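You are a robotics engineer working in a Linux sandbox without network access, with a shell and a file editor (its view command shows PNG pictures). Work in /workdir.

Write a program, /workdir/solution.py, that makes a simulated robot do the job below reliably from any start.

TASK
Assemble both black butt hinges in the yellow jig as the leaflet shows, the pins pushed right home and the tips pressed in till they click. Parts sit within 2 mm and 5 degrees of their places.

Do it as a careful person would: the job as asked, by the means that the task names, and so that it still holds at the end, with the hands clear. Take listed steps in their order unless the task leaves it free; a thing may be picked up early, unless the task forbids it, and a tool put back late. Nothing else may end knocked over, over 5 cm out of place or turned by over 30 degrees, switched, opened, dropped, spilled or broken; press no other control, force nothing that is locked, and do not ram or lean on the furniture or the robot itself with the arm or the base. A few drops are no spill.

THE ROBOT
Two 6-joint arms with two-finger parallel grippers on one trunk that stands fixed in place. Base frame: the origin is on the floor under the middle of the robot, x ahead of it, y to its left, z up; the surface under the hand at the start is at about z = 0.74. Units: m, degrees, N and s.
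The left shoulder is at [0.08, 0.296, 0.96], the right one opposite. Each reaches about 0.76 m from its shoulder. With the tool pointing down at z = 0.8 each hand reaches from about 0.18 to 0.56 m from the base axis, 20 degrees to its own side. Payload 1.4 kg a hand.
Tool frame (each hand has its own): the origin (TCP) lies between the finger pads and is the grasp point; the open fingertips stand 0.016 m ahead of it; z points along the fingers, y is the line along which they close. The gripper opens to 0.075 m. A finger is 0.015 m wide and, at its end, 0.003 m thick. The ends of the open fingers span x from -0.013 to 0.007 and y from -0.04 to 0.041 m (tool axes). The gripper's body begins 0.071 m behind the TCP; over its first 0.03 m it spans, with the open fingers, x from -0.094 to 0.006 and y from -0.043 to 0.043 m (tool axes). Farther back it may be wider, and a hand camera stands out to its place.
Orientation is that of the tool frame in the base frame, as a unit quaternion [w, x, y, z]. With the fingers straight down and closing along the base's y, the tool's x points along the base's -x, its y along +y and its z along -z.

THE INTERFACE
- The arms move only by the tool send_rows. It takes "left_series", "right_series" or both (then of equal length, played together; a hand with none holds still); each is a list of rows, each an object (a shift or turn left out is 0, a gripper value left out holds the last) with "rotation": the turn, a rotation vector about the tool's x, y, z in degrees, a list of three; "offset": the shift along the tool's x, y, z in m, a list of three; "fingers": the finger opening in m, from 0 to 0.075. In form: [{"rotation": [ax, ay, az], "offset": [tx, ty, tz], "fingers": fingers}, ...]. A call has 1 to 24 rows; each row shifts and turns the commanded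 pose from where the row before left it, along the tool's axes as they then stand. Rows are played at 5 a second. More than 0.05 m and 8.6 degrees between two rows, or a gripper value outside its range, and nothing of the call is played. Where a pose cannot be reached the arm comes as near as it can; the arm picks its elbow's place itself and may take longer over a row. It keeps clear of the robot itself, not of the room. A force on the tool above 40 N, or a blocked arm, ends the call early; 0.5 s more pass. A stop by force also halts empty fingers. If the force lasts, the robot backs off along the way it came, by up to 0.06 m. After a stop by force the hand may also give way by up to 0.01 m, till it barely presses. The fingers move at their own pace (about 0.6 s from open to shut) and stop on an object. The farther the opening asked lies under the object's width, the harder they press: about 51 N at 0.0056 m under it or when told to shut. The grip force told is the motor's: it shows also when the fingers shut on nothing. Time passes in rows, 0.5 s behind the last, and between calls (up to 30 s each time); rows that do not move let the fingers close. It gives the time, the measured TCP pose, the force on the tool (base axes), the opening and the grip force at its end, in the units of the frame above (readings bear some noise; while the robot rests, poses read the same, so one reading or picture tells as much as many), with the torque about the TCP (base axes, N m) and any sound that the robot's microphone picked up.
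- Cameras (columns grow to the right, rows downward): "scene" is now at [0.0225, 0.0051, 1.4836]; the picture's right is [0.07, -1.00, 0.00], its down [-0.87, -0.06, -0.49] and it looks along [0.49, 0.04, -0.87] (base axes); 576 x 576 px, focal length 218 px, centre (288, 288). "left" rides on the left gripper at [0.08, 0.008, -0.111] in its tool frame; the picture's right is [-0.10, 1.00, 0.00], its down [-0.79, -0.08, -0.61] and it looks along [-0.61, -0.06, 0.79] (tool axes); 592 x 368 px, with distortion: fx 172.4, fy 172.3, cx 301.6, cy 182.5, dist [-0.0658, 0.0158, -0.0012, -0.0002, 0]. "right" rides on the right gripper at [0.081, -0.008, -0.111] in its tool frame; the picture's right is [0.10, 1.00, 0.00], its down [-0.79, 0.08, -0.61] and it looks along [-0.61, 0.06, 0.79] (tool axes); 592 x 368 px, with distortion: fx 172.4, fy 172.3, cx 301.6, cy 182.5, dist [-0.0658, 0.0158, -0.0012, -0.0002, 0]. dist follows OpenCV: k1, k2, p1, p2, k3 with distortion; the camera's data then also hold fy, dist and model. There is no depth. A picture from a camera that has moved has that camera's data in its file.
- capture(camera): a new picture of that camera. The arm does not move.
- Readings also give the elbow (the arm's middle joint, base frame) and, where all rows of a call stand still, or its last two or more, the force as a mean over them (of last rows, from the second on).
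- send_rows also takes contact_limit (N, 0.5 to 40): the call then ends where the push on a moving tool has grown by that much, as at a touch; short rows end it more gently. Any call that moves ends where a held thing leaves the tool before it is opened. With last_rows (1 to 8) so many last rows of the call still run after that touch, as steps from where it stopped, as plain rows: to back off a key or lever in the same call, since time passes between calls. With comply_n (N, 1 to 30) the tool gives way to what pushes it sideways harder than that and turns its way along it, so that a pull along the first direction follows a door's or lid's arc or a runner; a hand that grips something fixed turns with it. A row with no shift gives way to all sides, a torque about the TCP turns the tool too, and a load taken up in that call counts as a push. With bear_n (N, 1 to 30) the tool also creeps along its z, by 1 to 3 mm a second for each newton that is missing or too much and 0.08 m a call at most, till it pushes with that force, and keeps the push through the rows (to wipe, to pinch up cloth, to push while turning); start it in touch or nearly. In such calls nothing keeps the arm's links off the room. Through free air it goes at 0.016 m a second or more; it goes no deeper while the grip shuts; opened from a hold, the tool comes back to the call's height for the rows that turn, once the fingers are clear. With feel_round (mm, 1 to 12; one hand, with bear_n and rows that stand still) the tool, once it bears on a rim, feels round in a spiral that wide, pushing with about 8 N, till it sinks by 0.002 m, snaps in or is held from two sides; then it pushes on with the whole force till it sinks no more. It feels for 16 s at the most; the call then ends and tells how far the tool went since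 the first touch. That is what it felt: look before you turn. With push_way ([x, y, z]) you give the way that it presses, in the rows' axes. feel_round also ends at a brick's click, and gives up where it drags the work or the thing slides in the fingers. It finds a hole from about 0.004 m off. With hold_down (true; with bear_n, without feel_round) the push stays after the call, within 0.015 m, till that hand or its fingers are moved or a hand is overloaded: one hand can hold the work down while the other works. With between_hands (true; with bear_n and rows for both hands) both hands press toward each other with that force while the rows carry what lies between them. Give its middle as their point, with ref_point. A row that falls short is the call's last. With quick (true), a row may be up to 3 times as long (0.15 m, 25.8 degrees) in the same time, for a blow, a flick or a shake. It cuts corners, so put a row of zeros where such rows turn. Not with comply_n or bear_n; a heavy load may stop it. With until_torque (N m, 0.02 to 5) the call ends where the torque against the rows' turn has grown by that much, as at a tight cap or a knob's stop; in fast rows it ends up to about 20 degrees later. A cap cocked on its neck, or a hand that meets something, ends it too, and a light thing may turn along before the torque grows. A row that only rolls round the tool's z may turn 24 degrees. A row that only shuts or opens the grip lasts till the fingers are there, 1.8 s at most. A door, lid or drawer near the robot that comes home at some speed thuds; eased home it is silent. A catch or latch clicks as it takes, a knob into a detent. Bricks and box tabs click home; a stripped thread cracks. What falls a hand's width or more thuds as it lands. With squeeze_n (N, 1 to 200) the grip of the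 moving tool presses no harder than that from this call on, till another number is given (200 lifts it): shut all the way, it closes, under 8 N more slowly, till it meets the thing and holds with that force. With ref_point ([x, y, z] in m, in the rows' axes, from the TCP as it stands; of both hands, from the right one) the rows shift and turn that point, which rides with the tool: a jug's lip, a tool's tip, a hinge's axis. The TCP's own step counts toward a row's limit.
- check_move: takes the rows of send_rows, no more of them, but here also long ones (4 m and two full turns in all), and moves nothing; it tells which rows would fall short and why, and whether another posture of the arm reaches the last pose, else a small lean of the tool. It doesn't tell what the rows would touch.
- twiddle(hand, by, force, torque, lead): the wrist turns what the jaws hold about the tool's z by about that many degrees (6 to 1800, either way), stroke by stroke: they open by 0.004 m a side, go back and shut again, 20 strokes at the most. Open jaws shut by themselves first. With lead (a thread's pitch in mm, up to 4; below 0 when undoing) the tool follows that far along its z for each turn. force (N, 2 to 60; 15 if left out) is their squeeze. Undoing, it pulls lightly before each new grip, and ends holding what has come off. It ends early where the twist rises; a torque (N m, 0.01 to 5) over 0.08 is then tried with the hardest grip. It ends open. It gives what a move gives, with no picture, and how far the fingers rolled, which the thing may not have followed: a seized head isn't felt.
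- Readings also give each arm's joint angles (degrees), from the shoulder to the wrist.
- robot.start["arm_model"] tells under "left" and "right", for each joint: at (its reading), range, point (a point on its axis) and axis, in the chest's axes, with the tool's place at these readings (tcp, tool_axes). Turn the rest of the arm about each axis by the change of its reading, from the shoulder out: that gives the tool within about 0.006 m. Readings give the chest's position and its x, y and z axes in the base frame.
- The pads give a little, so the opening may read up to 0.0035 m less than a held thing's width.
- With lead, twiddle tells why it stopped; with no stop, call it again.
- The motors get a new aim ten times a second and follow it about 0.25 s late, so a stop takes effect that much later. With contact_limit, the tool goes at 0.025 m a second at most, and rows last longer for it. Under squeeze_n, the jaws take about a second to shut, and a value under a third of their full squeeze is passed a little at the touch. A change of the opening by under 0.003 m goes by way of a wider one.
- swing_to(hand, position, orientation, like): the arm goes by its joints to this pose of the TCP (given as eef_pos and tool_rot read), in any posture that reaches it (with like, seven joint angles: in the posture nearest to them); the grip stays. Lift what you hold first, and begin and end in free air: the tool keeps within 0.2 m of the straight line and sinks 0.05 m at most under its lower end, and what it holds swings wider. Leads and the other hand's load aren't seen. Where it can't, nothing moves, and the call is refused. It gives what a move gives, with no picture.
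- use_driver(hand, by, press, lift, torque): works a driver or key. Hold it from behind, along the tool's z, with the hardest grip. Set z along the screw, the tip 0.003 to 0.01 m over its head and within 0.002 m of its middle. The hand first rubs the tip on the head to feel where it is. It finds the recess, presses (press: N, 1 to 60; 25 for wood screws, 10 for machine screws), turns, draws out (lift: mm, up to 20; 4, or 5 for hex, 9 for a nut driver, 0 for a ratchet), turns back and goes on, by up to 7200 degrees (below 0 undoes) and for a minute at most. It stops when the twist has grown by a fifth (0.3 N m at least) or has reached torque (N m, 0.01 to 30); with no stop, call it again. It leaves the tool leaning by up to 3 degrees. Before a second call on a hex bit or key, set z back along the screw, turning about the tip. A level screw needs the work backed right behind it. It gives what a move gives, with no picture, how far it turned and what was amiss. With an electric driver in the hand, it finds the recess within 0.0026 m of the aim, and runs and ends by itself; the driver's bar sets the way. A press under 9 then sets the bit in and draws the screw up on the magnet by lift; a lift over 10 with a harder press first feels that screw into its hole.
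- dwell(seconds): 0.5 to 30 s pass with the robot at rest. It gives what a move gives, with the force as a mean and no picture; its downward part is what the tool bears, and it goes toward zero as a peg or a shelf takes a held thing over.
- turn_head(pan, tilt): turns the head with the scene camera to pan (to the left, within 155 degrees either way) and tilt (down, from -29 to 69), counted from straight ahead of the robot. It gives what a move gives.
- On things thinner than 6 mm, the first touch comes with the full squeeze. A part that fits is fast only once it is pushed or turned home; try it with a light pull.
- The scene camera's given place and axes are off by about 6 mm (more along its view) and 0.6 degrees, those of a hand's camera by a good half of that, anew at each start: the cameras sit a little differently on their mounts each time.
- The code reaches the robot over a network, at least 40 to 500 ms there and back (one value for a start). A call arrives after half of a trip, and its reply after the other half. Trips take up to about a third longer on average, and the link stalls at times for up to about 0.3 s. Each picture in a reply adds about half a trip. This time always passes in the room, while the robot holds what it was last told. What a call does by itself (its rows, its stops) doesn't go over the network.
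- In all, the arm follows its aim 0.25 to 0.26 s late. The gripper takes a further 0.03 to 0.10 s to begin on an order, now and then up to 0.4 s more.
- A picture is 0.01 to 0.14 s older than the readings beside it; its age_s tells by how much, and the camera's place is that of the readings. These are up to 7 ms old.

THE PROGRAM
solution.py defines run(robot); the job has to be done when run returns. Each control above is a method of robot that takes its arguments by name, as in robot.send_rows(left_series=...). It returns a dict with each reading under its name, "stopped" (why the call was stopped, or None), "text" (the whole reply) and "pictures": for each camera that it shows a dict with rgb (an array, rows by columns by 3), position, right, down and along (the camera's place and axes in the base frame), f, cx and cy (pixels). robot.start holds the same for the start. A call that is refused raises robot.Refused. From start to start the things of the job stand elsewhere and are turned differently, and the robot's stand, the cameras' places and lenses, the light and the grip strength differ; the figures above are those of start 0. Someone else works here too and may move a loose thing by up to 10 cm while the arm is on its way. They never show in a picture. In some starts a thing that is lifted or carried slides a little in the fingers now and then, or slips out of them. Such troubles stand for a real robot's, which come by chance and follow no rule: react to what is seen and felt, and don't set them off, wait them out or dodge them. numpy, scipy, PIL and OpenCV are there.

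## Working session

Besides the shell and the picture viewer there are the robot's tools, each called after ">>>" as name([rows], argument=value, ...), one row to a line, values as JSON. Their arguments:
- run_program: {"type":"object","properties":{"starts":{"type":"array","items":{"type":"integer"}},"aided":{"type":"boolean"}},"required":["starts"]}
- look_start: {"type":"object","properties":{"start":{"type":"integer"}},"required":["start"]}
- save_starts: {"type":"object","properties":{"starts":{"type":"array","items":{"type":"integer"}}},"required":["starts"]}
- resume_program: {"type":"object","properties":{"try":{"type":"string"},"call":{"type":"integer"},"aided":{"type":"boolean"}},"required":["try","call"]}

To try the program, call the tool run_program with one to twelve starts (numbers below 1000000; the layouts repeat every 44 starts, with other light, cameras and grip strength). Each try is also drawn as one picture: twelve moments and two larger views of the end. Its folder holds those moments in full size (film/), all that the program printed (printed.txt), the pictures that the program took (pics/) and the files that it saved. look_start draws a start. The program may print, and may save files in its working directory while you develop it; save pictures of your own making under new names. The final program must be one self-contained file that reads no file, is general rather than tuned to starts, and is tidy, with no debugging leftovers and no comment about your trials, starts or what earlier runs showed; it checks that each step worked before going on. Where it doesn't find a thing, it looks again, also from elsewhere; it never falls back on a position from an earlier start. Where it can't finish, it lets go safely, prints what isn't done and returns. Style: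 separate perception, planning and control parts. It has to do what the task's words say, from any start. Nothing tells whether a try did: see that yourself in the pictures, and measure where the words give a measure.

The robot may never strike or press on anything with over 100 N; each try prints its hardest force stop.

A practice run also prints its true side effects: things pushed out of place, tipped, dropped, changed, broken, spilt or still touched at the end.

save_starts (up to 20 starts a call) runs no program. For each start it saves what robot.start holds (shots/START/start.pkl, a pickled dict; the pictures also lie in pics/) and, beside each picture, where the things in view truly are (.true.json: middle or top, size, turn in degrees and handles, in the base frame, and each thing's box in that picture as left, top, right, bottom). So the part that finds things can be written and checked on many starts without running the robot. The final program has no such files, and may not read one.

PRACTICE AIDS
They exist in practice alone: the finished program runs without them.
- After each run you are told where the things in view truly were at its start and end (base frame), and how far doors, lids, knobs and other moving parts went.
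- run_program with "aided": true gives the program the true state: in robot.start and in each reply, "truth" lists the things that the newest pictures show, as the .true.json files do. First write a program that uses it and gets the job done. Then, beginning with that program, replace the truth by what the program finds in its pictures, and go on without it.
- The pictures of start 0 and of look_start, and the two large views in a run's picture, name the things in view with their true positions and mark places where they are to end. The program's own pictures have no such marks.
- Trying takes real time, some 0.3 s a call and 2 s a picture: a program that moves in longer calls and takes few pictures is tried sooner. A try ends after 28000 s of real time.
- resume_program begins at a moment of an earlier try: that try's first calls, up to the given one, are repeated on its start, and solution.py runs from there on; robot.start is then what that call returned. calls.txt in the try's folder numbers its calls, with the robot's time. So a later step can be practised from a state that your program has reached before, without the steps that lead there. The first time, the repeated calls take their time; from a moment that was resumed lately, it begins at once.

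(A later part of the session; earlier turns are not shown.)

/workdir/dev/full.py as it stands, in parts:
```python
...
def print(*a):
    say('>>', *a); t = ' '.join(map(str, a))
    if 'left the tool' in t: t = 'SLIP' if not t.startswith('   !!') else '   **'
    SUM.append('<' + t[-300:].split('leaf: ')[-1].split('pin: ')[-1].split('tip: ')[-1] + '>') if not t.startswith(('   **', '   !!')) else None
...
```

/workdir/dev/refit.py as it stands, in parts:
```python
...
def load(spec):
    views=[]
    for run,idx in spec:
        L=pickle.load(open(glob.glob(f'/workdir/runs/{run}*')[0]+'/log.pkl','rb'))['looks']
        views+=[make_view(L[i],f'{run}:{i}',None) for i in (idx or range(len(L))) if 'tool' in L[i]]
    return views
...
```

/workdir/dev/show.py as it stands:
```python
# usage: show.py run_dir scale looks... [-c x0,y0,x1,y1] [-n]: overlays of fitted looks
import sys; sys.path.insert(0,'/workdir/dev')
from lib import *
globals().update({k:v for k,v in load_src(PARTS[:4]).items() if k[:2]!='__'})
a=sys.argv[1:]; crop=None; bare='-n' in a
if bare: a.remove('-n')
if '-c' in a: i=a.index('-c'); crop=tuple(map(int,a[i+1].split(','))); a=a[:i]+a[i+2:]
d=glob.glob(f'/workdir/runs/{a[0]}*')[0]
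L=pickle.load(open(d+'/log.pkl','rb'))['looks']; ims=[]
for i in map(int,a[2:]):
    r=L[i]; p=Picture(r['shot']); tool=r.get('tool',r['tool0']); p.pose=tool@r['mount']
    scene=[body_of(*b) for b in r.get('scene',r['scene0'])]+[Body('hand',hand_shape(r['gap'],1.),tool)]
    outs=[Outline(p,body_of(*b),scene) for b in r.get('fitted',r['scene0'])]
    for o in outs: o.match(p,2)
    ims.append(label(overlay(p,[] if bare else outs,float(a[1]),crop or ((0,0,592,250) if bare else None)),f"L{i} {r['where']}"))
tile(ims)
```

View /tmp/a.png

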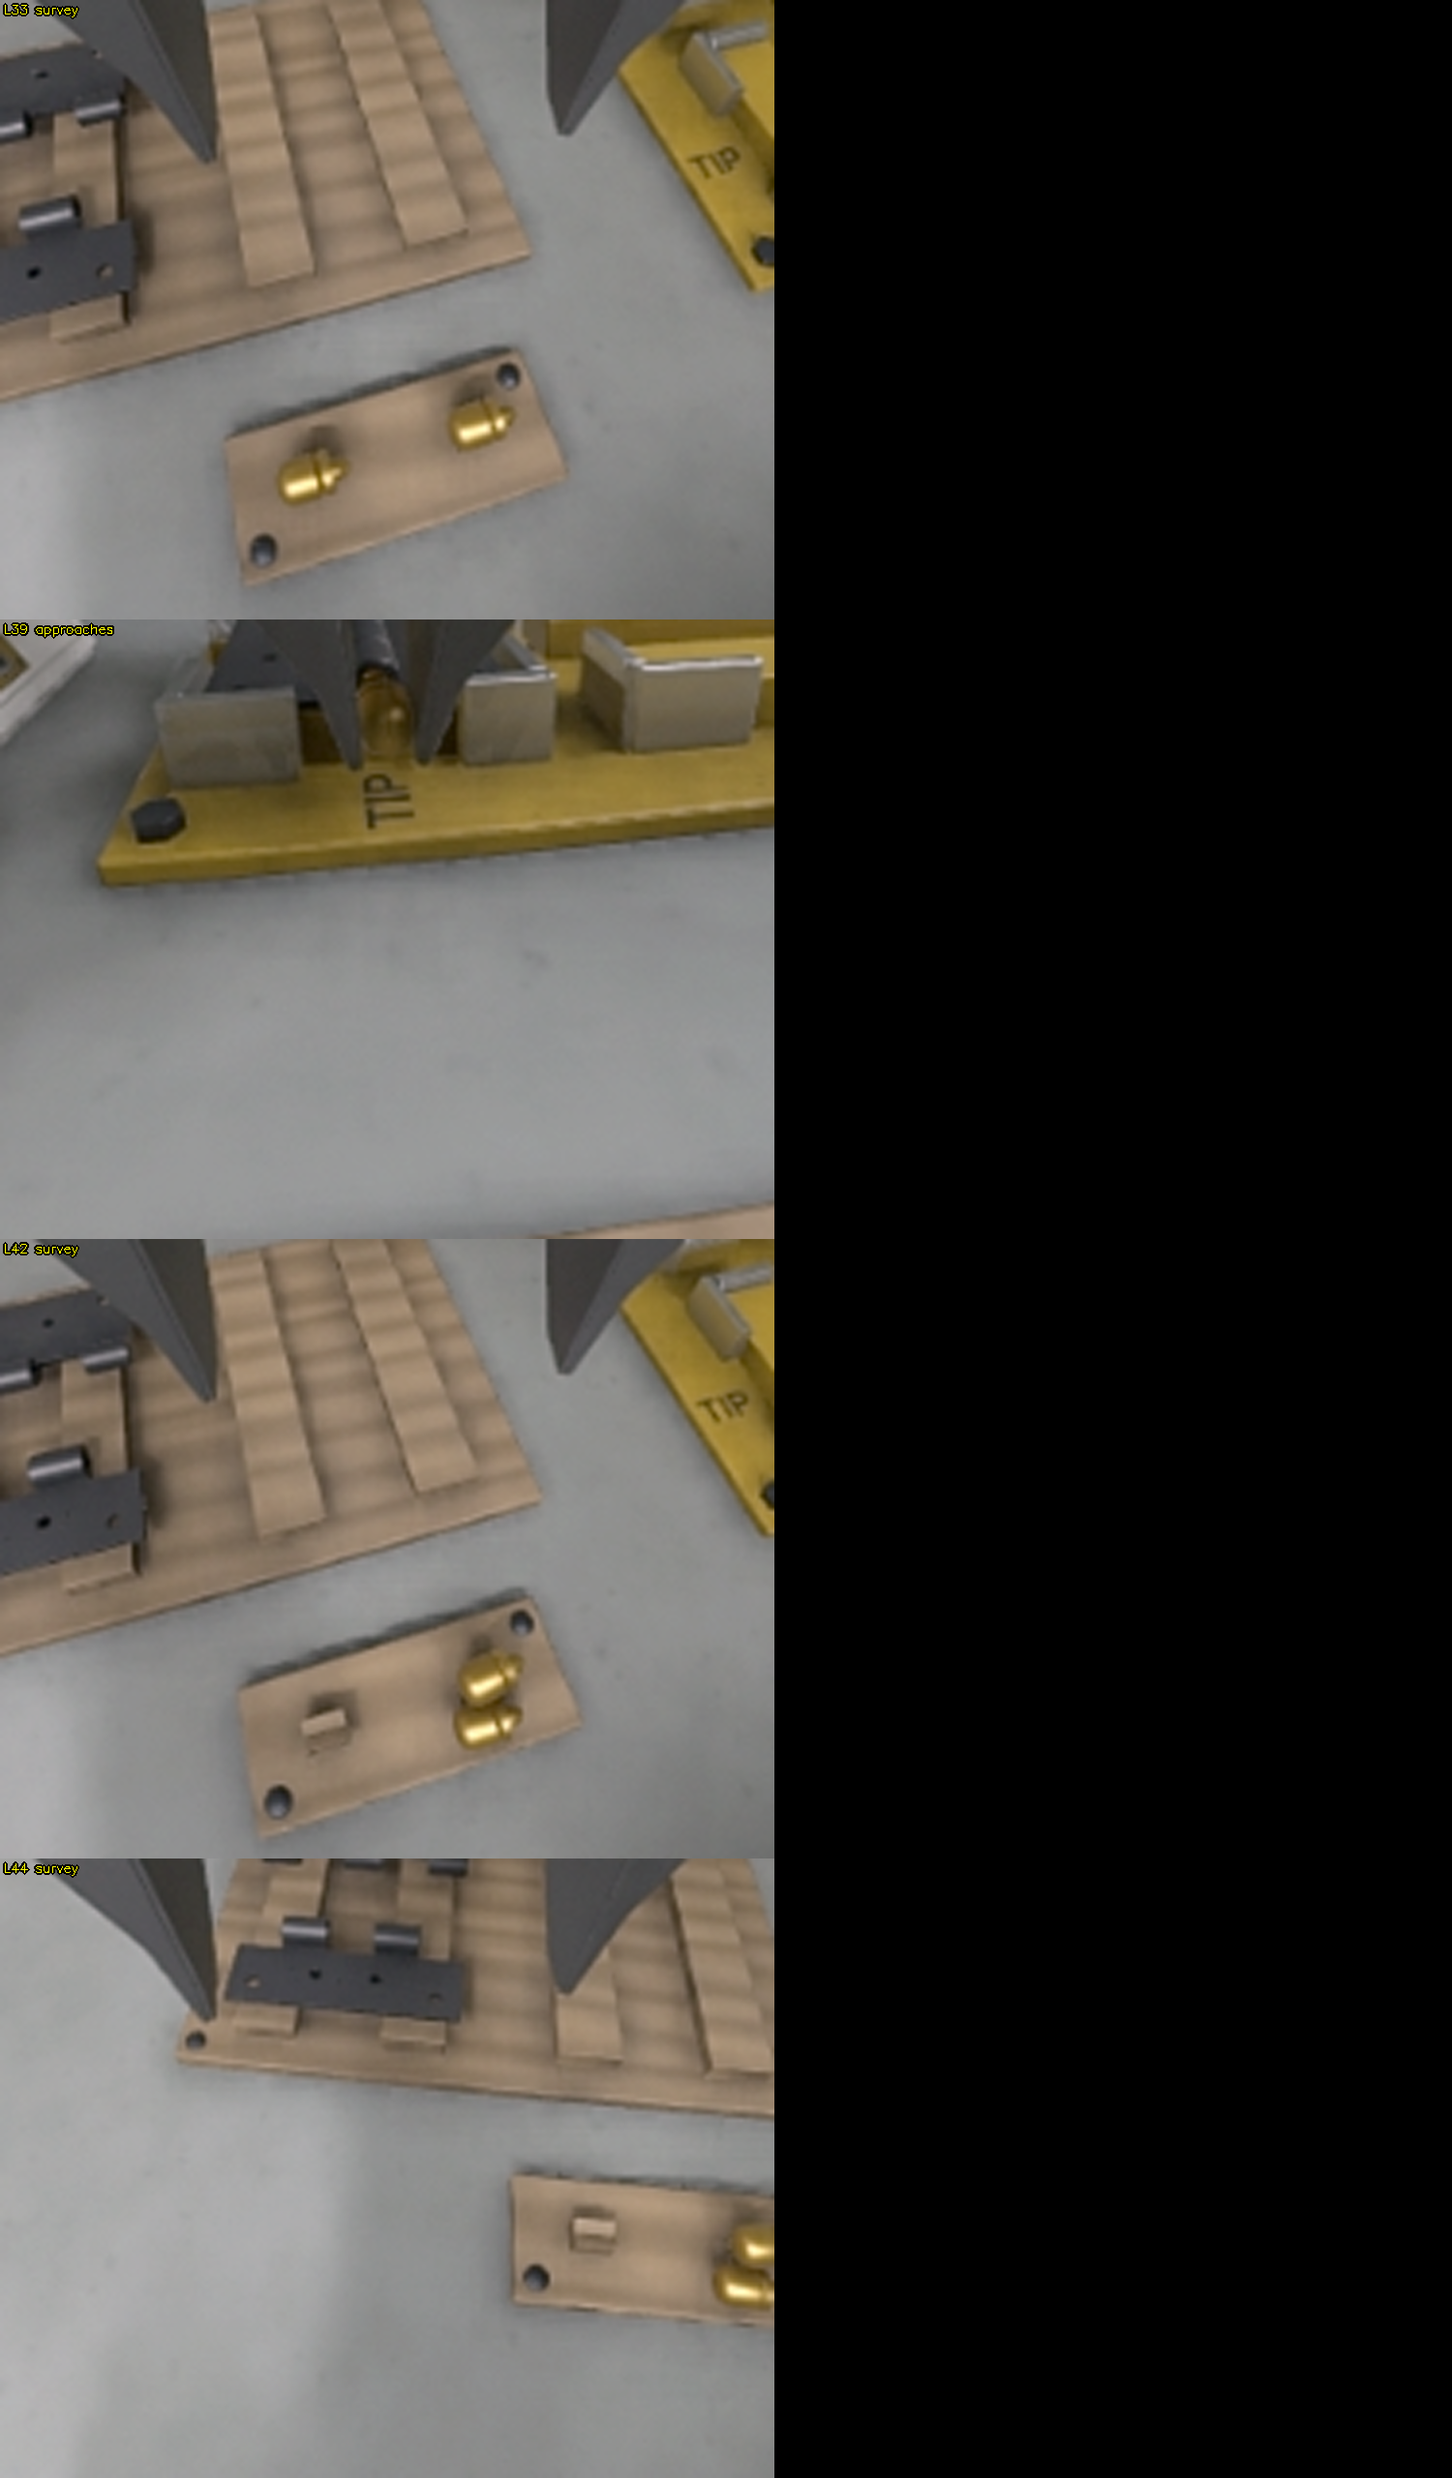

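```bash
cd /workdir; python3 - <<'E'
import pickle,numpy as np,collections
for run in ('018_start0','018_start1'):
    d=pickle.load(open(f'runs/{run}/log.pkl','rb'))
    keys=collections.Counter(k for c in d['calls'] for k in c[3])
    print({k:v for k,v in keys.items() if not k.startswith(('left_','right_'))})
    seen=0
    for n,name,k,r in d['calls']:
        extra=[l for l in r.get('text','').split('\n') if not l.startswith(('t:','left_','right_','chest','head pan'))]
        if name!='capture' and extra and any(extra):
            seen+=1
            if seen<12: print(n,extra)
    print(seen)
E
python3 - <<'E'
import pickle
s=pickle.load(open('/workdir/shots/0/start.pkl','rb')); print(s['arm_model']['left']['range'])
E
```

```text
{'stopped': 1367, 'text': 1367, 't': 1215, 'chest position': 1215, 'chest axes': 1215, 'head pan, tilt': 1215, 'taken': 152, "left joints allow a turn about the tool's z of": 590, "right joints allow a turn about the tool's z of": 623, 'stops so far': 1002, 'stopped in row 1 (left hand)': 1, 'left hand out of reach, approached as far as the arm can': 3, 'stopped in row 4 (left hand)': 1}
6 ["left joints allow a turn about the tool's z of: [120.0, -120.0]"]
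8 ["left joints allow a turn about the tool's z of: [30.0, -210.0]"]
10 ["left joints allow a turn about the tool's z of: [30.0, -210.0]"]
11 ["left joints allow a turn about the tool's z of: [30.0, -210.0]"]
13 ["left joints allow a turn about the tool's z of: [30.0, -210.0]"]
14 ["left joints allow a turn about the tool's z of: [30.0, -210.0]"]
15 ["left joints allow a turn about the tool's z of: [30.0, -210.0]"]
16 ["left joints allow a turn about the tool's z of: [30.0, -210.0]"]
18 ["left joints allow a turn about the tool's z of: [30.0, -210.0]"]
19 ["left joints allow a turn about the tool's z of: [30.0, -210.0]"]
20 ["left joints allow a turn about the tool's z of: [30.0, -210.0]"]
1213
{'stopped': 1956, 'text': 1956, 't': 1723, 'chest position': 1723, 'chest axes': 1723, 'head pan, tilt': 1723, 'taken': 233, "left joints allow a turn about the tool's z of": 1171, "right joints allow a turn about the tool's z of": 550, 'stopped in row 1 (right hand)': 1, 'stops so far': 1520, 'stopped in row 5 (right hand)': 1, 'heard': 1}
6 ["left joints allow a turn about the tool's z of: [120.0, -120.0]"]
8 ["left joints allow a turn about the tool's z of: [40.0, -200.0]"]
10 ["left joints allow a turn about the tool's z of: [40.0, -200.0]"]
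11 ["left joints allow a turn about the tool's z of: [40.0, -200.0]"]
13 ["left joints allow a turn about the tool's z of: [40.0, -200.0]"]
14 ["left joints allow a turn about the tool's z of: [40.0, -190.0]"]
16 ["left joints allow a turn about the tool's z of: [40.0, -190.0]"]
17 ["left joints allow a turn about the tool's z of: [40.0, -190.0]"]
18 ["left joints allow a turn about the tool's z of: [40.0, -190.0]"]
19 ["left joints allow a turn about the tool's z of: [40.0, -200.0]"]
20 ["left joints allow a turn about the tool's z of: [40.0, -200.0]"]
1721
[[-148.0, 173.0], [-88.0, 118.0], [0.0, 0.0], [2.0, 175.0], [-88.0, 88.0], [2.0, 178.0], [-118.0, 118.0]]
```

```bash
cd /workdir; sed -n 1,135p runs/018_start1/notes.txt | cut -c1-230 | grep -v "push F"
```

```text
=== three-knuckle leaf c5 t=3.6
L0 c7 survey l surprise[4.3 1.6 -0.7 0.2 0.5 -1.6] sup 0.96/188 0.1s
   see three-knuckle leaf [496.1 296.9 761.2] yaw 0.5 tilt 0.0 True 2.0s
   see three-knuckle leaf [497.4 163.5 761.2] yaw 0.6 tilt 0.0 True 2.0s
   plan (s20 l20>20) [1] grip [-4.0 3.7 10.9] strain 0.0 0.1 0.7s
L1 c9 take l surprise[0.8 1.4 0.5 0.3 -0.2 -0.1] sup 0.99/262 0.89/92 moved[0.2 -0.9 -0.0 0.0 -0.0 -0.3] 0.2s
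L2 c12 take l surprise[-0.1 -0.9 0.7 -0.0 -0.2 -0.1] sup 0.99/250 0.86/102 moved[0.1 -0.1 -0.0 0.0 -0.0 0.1] 0.3s
L3 c15 take l surprise[0.6 0.9 0.3 0.0 0.1 0.0] sup 0.99/238 0.75/100 moved[0.1 -0.3 -0.0 0.0 -0.0 -0.1] 0.2s
L4 c23 take l surprise[-0.7 -2.0 -0.3 0.1 0.2 -0.3] sup 0.98/177 0.93/97 slid[-0.0 1.6 -0.1 0.1 0.2 0.2] 0.2s
L5 c29 approaches l surprise[3.2 -2.4 -3.0 0.6 0.4 -0.3] sup 0.82/951 0.88/99 slid[0.1 -0.2 -0.2 -0.4 0.0 -0.1] injig[1.8 -2.8 24.9 0.3 0.4 -0.4] 0.8s
L6 c32 approaches l surprise[-0.4 -0.2 0.2 0.0 -0.0 -0.1] sup 0.81/942 0.93/95 slid[0.0 0.2 0.2 0.0 0.2 0.0] injig[-1.5 -0.3 21.8 0.0 -0.0 0.1] 0.5s
L7 c37 approaches l surprise[-0.8 -0.7 0.7 0.0 -0.0 -0.0] sup 0.82/961 0.90/95 slid[0.0 0.0 -0.0 0.0 -0.0 0.0] injig[-1.9 -0.5 16.6 0.1 0.1 -0.2] 0.7s
   feed True c38-43 short -0.7 till 0.5 miss [0.1 0.3 -0.7 -0.1 -0.0 0.2] F [-1.4 0.1 0.6] lead [6 -3 5 -1 -1 -0]
L8 c49 check_leaves l surprise[0.3 -0.1 0.2 -0.2 -0.1 -0.1] sup 0.83/843 0.84/78 moved[-1.4 -0.6 -0.8 -0.3 -0.5 -0.2] injig[-1.4 -0.6 -0.8 -0.3 -0.5 -0.2] 0.8s
=== two-knuckle leaf c49 t=60.6
L9 c51 survey l surprise[0.2 -0.1 -0.0 0.1 0.0 -0.0] sup 0.94/191 0.1s
   see two-knuckle leaf [419.2 296.4 761.1] yaw 0.6 tilt 0.0 True 1.6s
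   see two-knuckle leaf [420.4 162.4 761.1] yaw 0.2 tilt 0.0 True 1.6s
   plan (s25 l4>12) [1] grip [-1.0 23.0 14.1] strain 0.0 0.1 0.6s
L10 c53 take l surprise[0.3 -0.2 1.3 0.1 -0.2 0.1] sup 0.98/286 0.83/61 moved[-1.1 -1.6 -0.0 0.0 0.0 0.3] 0.2s
L11 c56 take l surprise[0.3 1.0 -0.2 -0.2 0.0 0.0] sup 0.99/283 0.74/57 moved[0.0 0.3 -0.0 0.0 0.0 0.2] 0.2s
L12 c58 take l surprise[0.6 1.3 0.2 -0.0 -0.2 0.2] sup 0.97/280 0.77/55 moved[-0.1 -0.0 -0.0 0.0 0.0 -0.1] 0.3s
L13 c63 take l surprise[-0.1 -0.3 -0.3 0.1 0.0 -0.1] sup 0.98/214 0.92/36 slid[0.1 0.8 -0.3 0.1 0.3 0.2] 0.2s
L14 c66 approaches l surprise[0.5 -0.2 1.2 -0.1 -0.2 -0.1] sup 0.87/823 1.00/29 slid[-0.1 0.6 0.5 0.3 -0.4 0.2] injig[-1.0 3.0 36.2 0.2 -8.6 0.0] 0.6s
L15 c71 approaches l surprise[0.4 0.1 -0.0 0.2 -0.1 0.1] sup 0.86/865 0.94/35 slid[-0.1 0.2 0.1 -0.1 0.2 -0.1] injig[-1.1 0.4 24.6 0.3 -7.9 -0.1] 0.5s
L16 c74 approaches l surprise[-1.1 -0.9 -0.5 0.1 0.1 -0.1] sup 0.87/896 1.00/33 slid[0.1 0.1 -0.0 0.0 0.0 0.1] injig[-1.3 -0.9 20.6 -0.0 -7.9 0.1] 0.5s
   feed False c77-82 short 7.7 till 0.5 miss [0.4 -1.3 7.7 -0.5 -0.2 -0.0] F [-1.0 1.2 3.6] lead [2 -0 -9 0 -0 -0]
L17 c89 approaches l surprise[0.1 0.1 -0.1 0.0 -0.0 -0.1] sup 0.87/865 1.00/33 slid[-0.1 0.4 0.1 0.2 0.4 0.1] injig[-3.1 1.1 23.2 0.5 -7.4 -0.1] 0.6s
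L18 c92 approaches l surprise[-0.6 -0.7 -0.5 -0.0 0.1 -0.1] sup 0.87/886 1.00/34 slid[0.0 -0.3 -0.1 0.0 -0.4 -0.2] injig[-1.3 -0.6 22.3 -0.0 -8.4 -0.2] 0.5s
   feed False c96-102 short 8.0 till 0.5 miss [2.0 -1.5 8.0 -0.5 -0.6 0.1] F [-0.7 -0.2 5.3] lead [-0 2 -13 1 1 0]
>> far hinge, two-knuckle leaf: something is in the left hand's way
L19 c112 put_down l surprise[-0.3 -0.7 -0.1 -0.1 -0.0 -0.3] sup 0.92/263 0.98/45 slid[-0.0 -0.1 -0.2 0.4 -0.1 -0.1] 0.2s
L20 c117 put_down l surprise[0.1 -0.6 -0.4 0.3 -0.1 0.3] sup 0.97/267 0.92/45 slid[0.0 0.0 -0.1 -0.1 0.4 -0.1] 0.2s
   feed True c120-123 short 0.3 till 0.5 miss [0.3 -0.7 0.3 0.0 0.2 0.0] F [1.2 0.0 1.6] lead [2 -0 -2 -0 -0 -0]
=== two-knuckle leaf c128 t=154.2
L21 c130 survey l surprise[-0.5 -1.4 -0.5 -0.1 0.0 -0.2] sup 0.94/185 0.1s
   see two-knuckle leaf [420.6 160.3 761.1] yaw 0.6 tilt 0.0 True 2.1s
   plan (s25 l4>12) [1] grip [-1.0 23.0 14.1] strain 0.0 0.1 0.7s
L22 c133 take l surprise[0.3 0.8 0.4 -0.0 0.0 0.1] sup 0.99/285 0.83/60 moved[-1.0 -1.8 -0.0 0.0 0.0 0.3] 0.2s
L23 c135 take l surprise[0.7 0.6 0.3 -0.1 -0.1 0.1] sup 0.99/282 0.78/57 moved[-0.0 -0.1 -0.0 0.0 0.0 -0.1] 0.2s
L24 c139 take l surprise[-0.0 0.2 0.3 -0.2 0.0 0.0] sup 0.99/273 0.74/56 moved[0.1 0.5 -0.0 0.0 0.0 0.1] 0.2s
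L25 c146 take l surprise[-0.3 -0.3 -0.3 0.0 0.0 -0.1] sup 0.97/213 0.96/36 slid[-0.2 2.0 -0.3 -0.7 0.9 -0.4] 0.2s
L26 c148 approaches l surprise[-0.1 -0.1 0.3 0.0 0.0 -0.0] sup 0.87/849 1.00/35 slid[-0.1 0.4 0.2 0.6 2.5 0.3] injig[1.7 2.6 35.5 0.4 -6.3 0.3] 0.5s
L27 c152 approaches l surprise[0.3 0.2 -1.1 0.3 -0.1 0.0] sup 0.86/899 1.00/33 slid[0.0 0.2 0.1 -0.1 0.2 0.0] injig[-0.6 0.5 23.6 -0.0 -7.9 0.3] 0.5s
L28 c154 approaches l surprise[0.2 0.1 0.8 -0.2 0.0 0.2] sup 0.85/898 1.00/30 slid[0.0 -0.1 -0.0 -0.1 0.1 -0.1] injig[-0.4 0.3 23.6 0.1 -8.0 -0.1] 0.5s
   feed False c158-163 short 8.1 till 0.5 miss [1.8 -2.6 8.1 -0.4 -0.5 0.0] F [-0.1 0.5 2.8] lead [-1 -1 -5 -0 0 -0]
L29 c167 approaches l surprise[-0.9 -0.7 -0.6 0.1 0.1 -0.2] sup 0.86/887 0.91/34 slid[-0.1 0.3 0.1 0.1 0.4 -0.0] injig[-3.6 0.5 23.6 0.4 -7.4 -0.4] 0.6s
L30 c173 approaches l surprise[-0.2 -0.3 0.2 -0.0 -0.1 -0.0] sup 0.85/916 1.00/31 slid[0.2 -0.2 -0.2 -0.2 0.5 -0.1] injig[-0.8 -0.9 21.2 -0.5 -7.7 -0.0] 0.7s
   feed False c177-182 short 7.5 till 0.5 miss [0.8 0.1 7.5 -0.2 -0.3 0.1] F [-1.4 1.4 1.2] lead [3 -3 -3 -0 -0 -0]
L31 c187 approaches l surprise[0.6 0.4 -0.4 -0.1 -0.0 -0.0] sup 0.86/900 1.00/31 slid[0.0 0.1 0.1 0.0 0.0 0.0] injig[-0.1 0.1 25.9 -0.2 -8.4 -0.1] 0.6s
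L32 c192 approaches l surprise[-0.7 -0.2 0.7 0.1 0.1 -0.0] sup 0.86/899 1.00/33 slid[-0.0 0.3 0.2 0.1 -0.1 0.1] injig[-1.7 1.3 21.5 0.2 -8.0 0.2] 0.6s
   feed True c192-199 short 0.2 till 0.5 miss [0.8 -0.1 0.2 -0.1 -0.3 -0.1] F [0.8 0.1 3.2] lead [2 -2 -4 -1 -0 0]
L33 c206 check_leaves l surprise[-0.5 -0.9 0.3 0.0 -0.0 -0.0] sup 0.82/710 0.65/60 0.64/45 moved[0.5 -0.7 -0.3 1.3 -0.6 -0.5] moved[-0.0 -0.4 -0.2 0.6 3.3 -0.1] injig[-0.7 -1.0 -0.3 1.3 -0.6 -0.5] injig[-0.0 -0.4 -0.2 0.6 3.3 -0.1
L34 c209 check_leaves l surprise[-1.0 -1.9 -0.4 0.1 0.1 -0.3] sup 0.78/794 0.62/41 moved[0.1 -0.3 -0.3 0.5 3.2 -0.4] injig[0.0 -0.5 -0.3 0.5 3.2 -0.4] 0.7s
=== pin c209 t=246.3
L35 c213 survey r surprise[5.9 -8.4 0.0 1.7 -0.3 1.7] sup 0.95/130 0.1s
   see pin [486.9 -429.7 764.1] yaw 0.9 tilt 0.0 True 1.6s
   see pin [439.1 -430.1 764.1] yaw 1.5 tilt 0.0 True 1.6s
   plan (s10 l-16>0) [-1] grip [2.1 -11.4 7.5] strain 0.9 0.0 0.8s
L36 c215 take r surprise[6.7 -3.6 1.1 1.3 0.5 -0.1] sup 0.96/89 0.80/30 moved[0.3 -0.8 -0.0 0.0 0.0 -0.0] 0.2s
L37 c219 take r surprise[-0.9 -3.1 -1.0 0.3 0.0 -0.1] sup 0.96/87 0.89/29 moved[-0.1 0.0 -0.0 -0.0 0.0 -0.2] 0.1s
L38 c222 take r surprise[0.5 -0.3 0.6 0.2 0.1 -0.2] sup 0.97/84 0.91/30 moved[-0.0 0.2 -0.0 0.0 0.0 0.2] 0.1s
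>>    !! call 227 stopped: stopped in row 1 (right hand): the held thing left the tool; the commanded pose is now the measured one
>> far hinge, pin: the right arm stopped in row 1 (right hand): the held thing left the tool; the commanded pose is now the measured one
=== pin c229 t=276.8
L39 c231 survey r surprise[-3.4 -0.9 0.9 0.5 -0.7 -0.0] sup 0.69/117 0.1s
   see pin [484.5 -417.5 766.3] yaw -1.1 tilt 3.6 True 1.3s
L40 c233 survey r surprise[-3.9 0.3 5.0 -0.1 0.0 0.2] sup 0.72/84 0.1s
L41 c235 survey r surprise[2.2 3.3 0.7 0.2 -0.1 0.2] sup 0.95/113 0.1s
   see pin [424.3 -432.4 752.6] yaw 3.0 tilt 2.7 True 1.1s
   see pin [495.7 -415.3 752.0] yaw -1.0 tilt 3.6 True 1.1s
   see pin [489.9 -399.1 766.5] yaw -177.3 tilt 2.5 False 1.1s
   plan (s30 l0>-0) [-1] grip [0.0 -13.1 7.8] strain 0.0 0.0 0.5s
L42 c237 take r surprise[0.9 -2.5 -1.9 0.5 0.1 0.4] sup 0.96/78 0.61/6 moved[-0.2 1.5 -1.1 -1.5 -0.0 -0.9] 0.1s
L43 c239 take r surprise[0.2 -0.9 0.2 0.1 0.2 -0.2] sup 0.95/68 0.63/6 moved[-0.0 0.2 -0.0 -0.0 -0.0 0.1] 0.1s
L44 c244 take r surprise[0.3 1.2 -0.4 0.1 -0.0 0.1] sup 0.93/71 0.55/8 moved[-0.1 0.8 -0.0 -0.0 -0.0 0.1] 0.1s
>> far hinge, pin: something is in the right hand's way
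>>    !! call 252 stopped: stopped in row 5 (right hand): the force on the tool passed its limit at 42 N (the readings are from after the stop); the commanded pose is now the measured one
>> putting back: the right arm stopped in row 5 (right hand): the force on the tool passed its limit at 42 N (the readings are from after the stop); the commanded pose is now the measured one
   feed False c252-256 short 34.1 till 20.0 miss [-0.1 0.5 34.1 -0.0 0.0 0.1] F [-1.3 -0.8 6.1] lead [0 -1 -19 0 -0 -0]
=== pin c259 t=318.9
L45 c263 survey r surprise[0.2 1.5 -1.5 -0.0 0.2 0.4] sup 0.84/140 0.1s
   see pin [492.4 -433.3 752.7] yaw -0.5 tilt 2.7 True 1.4s
   see pin [424.4 -434.3 751.2] yaw 3.1 tilt 4.7 True 1.4s
   plan (s10 l-8>4) [-1] grip [1.7 -10.0 12.2] strain 0.2 0.0 3.3s
L46 c265 take r surprise[-0.2 0.4 0.2 0.1 0.1 -0.3] sup 0.90/47 0.52/29 moved[-3.8 -1.9 -0.6 0.8 0.2 3.3] 0.1s
L47 c267 take r surprise[-0.3 1.4 -0.3 -0.1 0.1 -0.0] sup 0.91/50 0.49/29 moved[-1.1 0.5 0.3 -0.2 -0.0 0.0] 0.1s
L48 c269 take r surprise[0.6 0.2 0.2 0.0 0.0 0.3] sup 0.92/44 0.48/24 moved[-1.4 0.4 0.4 -0.4 -0.0 -0.8] 0.1s
L49 c275 take r surprise[-0.5 -0.7 -0.3 0.0 -0.0 -0.1] sup 0.92/40 0.55/25 slid[-0.3 -0.8 -0.5 -0.0 0.0 0.2] 0.3s
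L50 c278 approaches r surprise[-0.9 1.9 -1.2 -0.8 0.8 -0.7] sup 0.85/161 0.41/23 slid[-0.2 0.1 3.0 2.5 -0.0 -0.0] injig[-3.5 -151.7 28.3 1.2 -11.1 -0.9] 0.7s
>> far hinge, pin: the pin has shifted in the fingers
L51 c281 put_down r surprise[-0.4 -0.0 -0.1 0.1 0.2 -0.0] sup 0.88/47 0.54/27 slid[-0.2 -0.9 -0.7 -0.0 -0.0 -0.1] 0.3s
L52 c287 put_down r surprise[-0.1 1.4 -0.1 0.1 0.0 0.3] sup 0.86/47 0.58/25 slid[-0.2 -0.0 0.2 -0.0 -0.0 -0.1] 0.2s
   feed True c291-294 short -0.4 till 0.5 miss [0.0 -1.2 -0.4 -0.1 -0.3 0.1] F [0.1 0.1 -0.1] lead [-0 0 -10 1 0 -0]
=== pin c299 t=373.1
L53 c301 survey r surprise[0.0 -0.3 -1.0 -0.0 0.2 0.1] sup 0.81/128 0.1s
   see pin [483.7 -413.0 761.4] yaw 7.6 tilt 12.4 True 1.6s
   see pin [423.6 -434.2 752.8] yaw 4.0 tilt 2.8 True 1.6s
   plan (s15 l-12>0) [-1] grip [1.7 -11.8 7.8] strain 0.3 0.0 0.8s
L54 c304 take r surprise[-0.2 -0.6 0.2 0.0 0.0 -0.2] sup 0.90/47 0.68/26 moved[1.2 -1.1 -0.7 0.6 0.2 0.3] 0.1s
L55 c306 take r surprise[0.3 1.6 0.2 0.0 -0.1 0.2] sup 0.91/55 0.48/27 moved[0.1 -0.1 -0.1 0.1 0.1 0.6] 0.1s
L56 c309 take r surprise[0.4 0.0 0.2 0.0 -0.1 0.1] sup 0.92/56 0.59/39 moved[-0.1 0.3 -0.0 0.0 0.0 0.2] 0.1s
L57 c315 take r surprise[-0.2 0.3 -0.2 0.1 0.0 0.1] sup 0.92/40 0.87/24 slid[-0.1 0.5 0.4 -0.7 -0.1 -0.1] 0.1s
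L58 c317 approaches r surprise[-0.4 -0.5 -0.9 0.2 0.1 -0.2] sup 0.86/182 0.71/28 slid[0.1 0.1 0.2 0.8 0.0 0.2] injig[-2.2 -155.9 31.2 0.5 -11.6 0.3] 0.7s
   point [-0.0 -0.0 -3.9]
L59 c321 approaches r surprise[0.5 -0.0 0.7 -0.2 0.1 0.0] sup 0.85/155 0.71/26 slid[-0.0 0.0 0.4 1.0 0.0 0.2] injig[-1.5 -148.4 -0.1 0.9 -11.9 -0.0] 0.8s
   point [0.0 0.0 -1.7]
L60 c324 approaches r surprise[0.1 0.1 0.3 -0.3 -0.1 -0.1] sup 0.87/159 0.64/22 slid[0.0 -0.1 0.2 1.1 0.0 0.2] injig[0.0 -145.8 0.8 0.9 -11.9 0.0] 0.8s
   point [0.0 0.0 -1.7]
   feed True c324-327 short 81.7 till 83.0 miss [-0.0 -81.7 -0.7 0.1 -0.1 0.3] F [-0.9 -0.3 0.2] lead [3 2 -3 1 -0 -0]
   feed False c328-342 short 11.6 till 9.0 miss [-1.0 -11.6 2.0 -1.5 0.6 -0.4] F [-1.1 -4.6 2.1] lead [5 22 -6 5 -1 1]
   feed True c344-347 short 6.5 till 9.0 miss [-0.8 -6.5 1.5 0.2 0.1 -0.0] F [-0.2 -1.9 1.0] lead [5 13 -9 3 -1 1]
L61 c353 push_home r surprise[-0.4 1.9 -1.7 0.0 0.1 0.1] sup 0.83/436 0.4s
   feed False c359-365 short 6.3 till -3.0 miss [-1.0 -6.3 0.4 -0.4 0.3 -0.3] F [1.5 -1.9 3.5] lead [-2 10 -11 2 0 1]
L62 c375 head_is_home r surprise[1.2 0.3 -2.5 -0.1 0.6 -0.1] sup 0.64/552 0.40/46 moved[1.7 0.4 0.0 0.0 -0.0 -0.0] injig[0.9 -0.2 0.0 0.0 -0.0 -0.0] 0.6s
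   gap 2.25
L63 c378 push_home r surprise[0.2 -0.5 0.2 -0.0 0.0 -0.1] sup 0.83/447 0.4s
   feed False c380-387 short -1.7 till -3.0 miss [0.2 1.7 -0.8 -0.5 0.2 -0.6] F [0.8 -2.4 0.9] lead [2 11 -4 2 -1 1]
L64 c399 head_is_home r surprise[0.3 -1.2 0.0 -0.1 0.1 -0.2] sup 0.64/560 0.26/41 moved[0.2 0.1 0.0 0.0 -0.0 -0.0] injig[1.2 -0.1 0.0 0.0 -0.0 -0.0] 0.6s
   gap 2.00
L65 c401 push_home r surprise[0.2 -1.5 0.1 -0.2 0.1 -0.3] sup 0.83/451 0.4s
   feed False c403-410 short -1.4 till -3.0 miss [0.2 1.4 -0.3 -1.1 0.4 -0.4] F [-0.8 -2.4 0.5] lead [2 13 -4 3 -1 1]
L66 c424 head_is_home r surprise[-0.2 -1.2 -1.2 -0.2 0.3 -0.1] sup 0.64/546 0.27/36 moved[0.0 0.1 0.0 0.0 -0.0 -0.0] injig[1.2 -0.0 0.0 0.0 -0.0 -0.0] 0.5s
   gap 2.00
```

```bash
cd /workdir; python3 - <<'E'
import pickle,numpy as np,collections
for run in ('018_start0','018_start1'):
    d=pickle.load(open(f'runs/{run}/log.pkl','rb'))
    for n,name,k,r in d['calls']:
        extra=[l for l in r.get('text','').split('\n') if not l.startswith(('t:','left_','right_','chest','head pan','left joints allow','right joints allow','stops so far'))]
        if name!='capture' and any(extra): print(run,n,extra)
print(d['calls'][300][3].get('stops so far'))
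E
sed -n '135,$p' runs/018_start1/notes.txt | cut -c1-200 | grep -v "push F" | grep -v "take l" | awk 'NR>55 && NR<125'; python3 dev/show.py 018_start1 2.2 34 39 41 62 -c 150,30,450,220 -n
```

```text
018_start0 259 ['stopped in row 1 (left hand): the force on the tool passed its limit at 40 N (the readings are from after the stop); the commanded pose is now the measured one']
018_start0 265 ["left hand out of reach, approached as far as the arm can: row 7 (row 7: the arm would meet the robot's body; short by 0.004 m and 2.0 degrees)"]
018_start0 266 ["left hand out of reach, approached as far as the arm can: row 1 (row 1: the arm would meet the robot's body; short by 0.005 m and 2.0 degrees)"]
018_start0 267 ["left hand out of reach, approached as far as the arm can: row 1 (row 1: the arm would meet the robot's body; short by 0.004 m and 2.0 degrees)"]
018_start0 671 ['stopped in row 4 (left hand): the held thing left the tool; the commanded pose is now the measured one']
018_start1 227 ['stopped in row 1 (right hand): the held thing left the tool; the commanded pose is now the measured one']
018_start1 252 ['stopped in row 5 (right hand): the force on the tool passed its limit at 42 N (the readings are from after the stop); the commanded pose is now the measured one']
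018_start1 1360 ['heard: snap']
None
   see two-knuckle leaf [419.3 296.4 761.1] yaw 0.5 tilt 0.0 True 1.4s
   plan (s10 l0>-0) [1] grip [0.0 21.7 13.3] strain 0.0 0.0 0.4s
L99 c733 approaches l surprise[0.2 -0.9 -0.0 0.0 -0.3 0.2] sup 0.67/583 1.00/45 slid[0.1 -0.2 0.0 0.0 -0.6 0.0] injig[-0.2 -2.0 27.2 0.5 -1.3 -0.1] 0.6s
L100 c735 approaches l surprise[-1.5 -1.1 -0.0 0.3 0.0 -0.2] sup 0.67/727 1.00/47 slid[0.1 0.4 0.3 0.1 0.5 0.1] injig[-0.4 -1.3 20.3 0.8 -0.0 -0.1] 0.6s
L101 c739 approaches l surprise[0.7 0.9 -0.7 0.2 0.1 -0.1] sup 0.67/716 0.93/45 slid[-0.1 0.3 0.9 0.6 -1.0 -0.2] injig[-0.1 1.8 14.7 0.4 -0.9 -0.2] 0.7s
   feed False c744-748 short 12.7 till 0.5 miss [-1.2 -1.2 12.7 -0.3 0.1 0.0] F [-0.1 0.9 7.3] lead [3 -2 -12 -0 0 0]
L102 c754 approaches l surprise[0.3 0.4 -0.4 0.1 0.0 0.0] sup 0.69/717 0.99/49 slid[-0.0 -0.2 -0.5 -0.2 0.7 -0.3] injig[0.8 -0.0 18.4 0.1 0.7 -0.3] 0.6s
L103 c759 approaches l surprise[0.0 0.3 -0.1 -0.0 0.0 0.1] sup 0.68/702 0.95/50 slid[-0.0 -0.0 0.2 0.2 -0.3 -0.1] injig[0.5 1.3 16.1 0.5 -0.2 0.2] 0.5s
   feed False c762-766 short 13.2 till 0.5 miss [1.8 -1.7 13.2 -0.4 -0.5 -0.1] F [0.5 -1.2 4.0] lead [-1 -2 -7 -0 1 0]
L104 c772 approaches l surprise[-1.1 -0.8 0.0 0.1 0.0 -0.1] sup 0.67/722 0.98/48 slid[0.1 0.3 0.1 0.1 0.0 0.1] injig[-0.8 1.0 19.1 0.3 0.2 0.2] 0.5s
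L105 c774 approaches l surprise[-0.1 -0.2 0.1 -0.1 -0.1 -0.1] sup 0.68/710 0.93/51 slid[-0.1 -0.1 0.1 0.1 -0.0 -0.2] injig[-0.3 1.5 17.2 0.1 -0.1 -0.5] 0.6s
   feed False c776-780 short 13.2 till 0.5 miss [1.8 -1.5 13.2 -0.7 -0.5 0.3] F [-0.3 0.3 4.7] lead [-0 -0 -9 0 1 0]
L106 c786 approaches l surprise[0.8 1.1 -0.1 -0.1 0.0 0.0] sup 0.69/713 0.97/46 slid[-0.0 -0.1 -0.5 -0.4 0.9 0.1] injig[0.7 -0.3 19.9 -0.6 0.7 0.0] 0.5s
L107 c791 approaches l surprise[0.4 0.4 0.6 -0.1 -0.1 0.1] sup 0.69/752 0.98/48 slid[-0.0 -0.1 0.1 0.0 -0.3 -0.0] injig[0.1 -2.0 16.7 -0.3 -0.5 0.1] 0.5s
   feed False c792-796 short 12.6 till 0.5 miss [2.0 -0.3 12.6 -0.1 -0.2 0.0] F [-2.8 2.9 3.2] lead [-1 -2 -12 -0 1 0]
>> near hinge, two-knuckle leaf: something is in the left hand's way
L108 c808 put_down l surprise[-0.2 -0.6 -0.0 -0.1 -0.2 -0.1] sup 0.93/163 0.97/52 slid[0.0 0.0 -0.2 -0.1 0.1 0.1] 0.2s
L109 c817 put_down l surprise[0.4 -0.1 0.2 0.0 -0.1 -0.0] sup 0.95/159 0.96/52 slid[-0.0 -0.1 -0.1 -0.0 -0.0 0.1] 0.3s
   feed True c820-826 short 0.4 till 0.5 miss [2.1 0.4 0.4 -0.1 -0.2 0.0] F [1.3 -0.5 5.3] lead [-4 -1 -7 -0 1 -0]
=== two-knuckle leaf c831 t=1045.7
L110 c833 survey l surprise[0.1 0.4 0.7 0.1 -0.1 0.1] sup 0.94/184 0.2s
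   see two-knuckle leaf [422.4 295.5 761.1] yaw 1.0 tilt 0.0 True 2.0s
   plan (s10 l0>-0) [1] grip [0.0 21.7 13.3] strain 0.0 0.0 0.4s
L115 c847 approaches l surprise[-0.1 -0.9 1.2 -0.1 -0.0 0.1] sup 0.65/600 1.00/46 slid[0.2 -0.0 -0.4 0.3 -4.2 -0.0] injig[-3.0 -0.6 31.3 0.2 -4.9 -0.5] 0.6s
L116 c849 approaches l surprise[-0.8 -1.2 -0.1 0.2 -0.2 -0.3] sup 0.64/735 1.00/47 slid[-0.0 -0.1 -0.0 -0.0 -0.4 0.1] injig[0.5 -2.2 20.9 0.0 -1.0 0.1] 0.7s
L117 c851 approaches l surprise[-0.2 -0.6 0.0 -0.1 -0.1 -0.0] sup 0.65/725 0.99/51 slid[-0.1 0.0 0.4 0.4 -0.9 -0.2] injig[-0.1 -0.5 15.6 0.4 -0.8 -0.4] 0.6s
   feed False c854-858 short 13.0 till 0.5 miss [-0.1 0.1 13.0 -0.1 -0.1 -0.1] F [0.3 -0.6 6.4] lead [2 -1 -14 -1 0 0]
>> near hinge, two-knuckle leaf: something is in the left hand's way
L118 c869 put_down l surprise[0.6 2.0 0.7 -0.1 -0.9 0.3] sup 0.97/157 0.94/54 slid[0.1 0.2 -0.1 -0.0 0.1 -0.0] 0.3s
L119 c874 put_down l surprise[0.5 1.1 0.2 -0.2 -0.2 0.1] sup 0.92/157 0.94/54 slid[0.0 0.1 0.1 0.1 0.0 -0.0] 0.3s
   feed True c876-879 short 0.4 till 0.5 miss [-1.7 0.4 0.4 0.1 0.3 -0.0] F [0.1 -0.1 1.4] lead [1 -1 -2 -0 0 0]
=== two-knuckle leaf c884 t=1113.1
L120 c887 survey l surprise[0.2 -0.0 0.6 0.2 -0.0 0.1] sup 0.95/187 0.2s
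   see two-knuckle leaf [419.3 294.9 761.1] yaw 1.2 tilt 0.0 True 2.1s
   plan (s10 l0>-0) [1] grip [0.0 21.7 13.3] strain 0.0 0.0 0.4s
L125 c902 approaches l surprise[0.5 0.2 0.6 -0.0 0.0 0.1] sup 0.66/644 0.97/31 slid[0.1 -0.2 -0.3 -0.2 0.3 -0.1] injig[-0.6 2.6 28.6 -0.2 -0.1 -0.2] 0.9s
L126 c904 approaches l surprise[0.4 0.3 0.3 -0.1 -0.1 0.1] sup 0.66/715 0.99/48 slid[-0.1 0.2 0.2 0.4 0.3 -0.0] injig[0.2 0.9 21.6 0.4 0.4 -0.1] 0.9s
L127 c908 approaches l surprise[0.5 0.5 -0.1 -0.0 0.0 -0.1] sup 0.69/727 0.97/49 slid[-0.0 0.1 0.6 0.5 -1.4 -0.2] injig[-0.5 0.4 15.0 0.9 -1.4 -0.1] 0.7s
   feed False c918-922 short 12.7 till 0.5 miss [1.7 -1.0 12.7 -0.4 -0.2 0.0] F [-1.3 0.0 4.1] lead [1 -0 -10 0 1 0]
L128 c929 approaches l surprise[0.1 -0.1 -0.1 0.1 0.0 0.0] sup 0.69/712 1.00/48 slid[0.1 0.2 0.0 0.1 0.3 0.0] injig[-0.2 0.2 18.8 0.6 0.5 -0.0] 0.7s
L129 c932 approaches l surprise[-0.3 -0.1 0.1 0.1 -0.0 0.0] sup 0.69/710 0.95/48 slid[-0.0 -0.1 -0.1 -0.1 0.2 -0.0] injig[0.0 -0.7 17.8 -0.5 0.1 -0.1] 0.7s
   feed False c942-950 short 0.3 till 0.5 miss [-0.4 0.2 0.3 0.2 -0.0 0.3] F [-3.5 3.4 1.8] lead [2 -3 -7 -1 0 -0]
L130 c957 check_leaves l surprise[0.1 0.4 -0.9 0.1 0.0 -0.0] sup 0.76/530 0.70/98 0.41/53 moved[0.1 -0.4 -0.1 -0.2 -0.2 -0.1] moved[0.5 -0.8 -0.1 0.3 2.0 -0.4] injig[0.3 -0.6 -0.1 -0.2 -0.2 -0.1] inji
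L131 c960 check_leaves l surprise[-1.5 -1.4 0.6 0.2 0.1 -0.1] sup 0.75/590 0.43/61 moved[0.0 -0.4 0.2 -0.3 1.2 -0.7] injig[0.5 -0.9 0.2 -0.3 1.2 -0.7] 0.6s
>> near hinge, two-knuckle leaf: the two-knuckle leaf does not lie flat in its nest
=== two-knuckle leaf c963 t=1204.5
L132 c965 survey l surprise[-1.4 -2.1 -0.4 0.4 0.1 -0.5] sup 0.67/435 0.5s
   see two-knuckle leaf [377.2 -75.7 767.1] yaw -1.1 tilt 0.0 False 2.8s
   plan (s10 l4>4) [1] grip [-1.0 20.8 13.9] strain 0.0 0.0 0.4s
L137 c981 approaches l surprise[-1.1 -1.3 0.1 -0.0 -0.1 -0.2] sup 0.67/552 1.00/38 slid[-0.0 -0.2 -0.2 -0.1 -0.1 -0.1] injig[-2.0 -1.2 27.7 0.4 -0.1 -0.6] 0.6s
L138 c984 approaches l surprise[1.1 0.7 1.1 0.1 0.0 0.2] sup 0.69/698 1.00/46 slid[-0.1 0.4 0.3 0.1 1.0 -0.1] injig[-0.2 1.1 21.5 0.2 1.0 -0.0] 0.7s
L139 c990 approaches l surprise[0.6 0.7 -0.2 0.1 -0.0 0.1] sup 0.69/711 0.94/43 slid[-0.1 0.3 0.6 0.7 -1.3 0.1] injig[-0.5 0.1 15.6 1.0 -1.5 0.0] 0.7s
   feed False c992-996 short 12.7 till 0.5 miss [-0.3 -1.3 12.7 -0.0 -0.0 -0.2] F [-1.8 0.2 4.8] lead [4 -1 -11 -0 1 0]
L140 c1002 approaches l surprise[0.4 0.2 -0.4 0.1 -0.1 0.1] sup 0.70/730 0.98/45 slid[0.1 -0.1 -0.4 -0.4 0.7 -0.0] injig[1.3 -1.2 20.1 -0.3 0.7 0.0] 0.8s
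L141 c1008 approaches l surprise[0.5 0.8 -0.4 0.2 -0.1 0.0] sup 0.69/710 0.93/37 slid[-0.1 -0.3 0.2 0.1 -0.8 -0.3] injig[0.3 -0.1 15.5 0.1 -1.1 -0.3] 0.7s
   feed False c1011-1015 short 13.0 till 0.5 miss [0.7 -1.3 13.0 -0.4 -0.3 0.0] F [0.7 -2.2 4.9] lead [3 -1 -10 -0 1 0]
L142 c1022 approaches l surprise[-1.2 -0.8 0.0 0.0 -0.1 -0.1] sup 0.70/693 0.95/48 slid[-0.0 0.4 0.3 0.3 -0.1 0.1] injig[-1.6 2.2 18.2 0.7 0.1 0.2] 0.6s
L143 c1029 approaches l surprise[0.2 0.0 0.3 0.0 -0.1 0.0] sup 0.71/707 0.93/37 slid[-0.0 -0.2 -0.0 0.1 -0.4 -0.1] injig[1.0 0.9 16.4 -0.1 -0.5 -0.1] 0.6s
   feed False c1036-1040 short 13.2 till 0.5 miss [0.1 0.7 13.2 -0.1 0.1 0.0] F [-0.9 0.6 5.4] lead [5 -6 -12 -1 0 0]
L144 c1047 approaches l surprise[0.1 0.3 -0.3 0.1 -0.0 0.1] sup 0.69/723 0.95/46 slid[0.0 0.0 0.0 0.1 0.4 -0.0] injig[-0.0 -0.5 15.9 0.5 0.7 0.0] 0.7s
L145 c1049 approaches l surprise[0.2 0.2 0.0 0.1 -0.0 0.0] sup 0.70/720 0.98/42 slid[0.1 0.2 0.0 0.0 0.2 0.1] injig[0.1 -1.1 16.5 -0.1 0.2 0.1] 0.8s
   feed False c1049-1053 short 13.1 till 0.5 miss [0.5 -1.2 13.1 -0.7 -0.2 -0.0] F [-0.4 -0.4 2.9] lead [2 -2 -5 0 0 0]
L146 c1060 approaches l surprise[-0.1 0.1 -0.5 0.2 0.1 -0.1] sup 0.69/728 0.98/42 slid[0.2 0.0 -0.3 -0.4 0.7 0.3] injig[-0.5 -2.1 22.3 -0.4 0.5 0.1] 0.6s
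L147 c1062 approaches l surprise[0.4 -0.0 0.7 -0.0 -0.0 0.2] sup 0.71/713 0.98/44 slid[-0.1 -0.0 0.2 0.2 -0.4 -0.2] injig[-0.1 -0.6 17.7 -0.0 -0.4 -0.0] 0.6s
   feed False c1067-1071 short 12.6 till 0.5 miss [-0.3 -0.4 12.6 -0.2 -0.2 0.0] F [0.1 0.3 6.6] lead [4 -2 -11 -0 0 0]
L148 c1078 approaches l surprise[-0.6 -0.6 0.0 0.0 0.0 -0.1] sup 0.69/703 0.92/46 slid[-0.0 0.0 0.1 0.0 0.1 -0.2] injig[-0.6 0.8 18.5 0.5 0.4 -0.2] 0.8s
L149 c1081 approaches l surprise[-0.5 0.1 -0.0 0.1 -0.1 -0.1] sup 0.71/714 0.95/39 slid[-0.0 -0.2 -0.2 -0.0 0.2 -0.2] injig[1.1 -1.0 16.2 -0.1 0.2 -0.3] 0.7s
   feed False c1082-1088 short 6.4 till 0.5 miss [0.6 0.8 6.4 -0.4 -0.1 0.1] F [0.2 -1.2 2.7] lead [5 -3 -9 -0 0 0]
>> near hinge, two-knuckle leaf: the two-knuckle leaf does not go into its place
```

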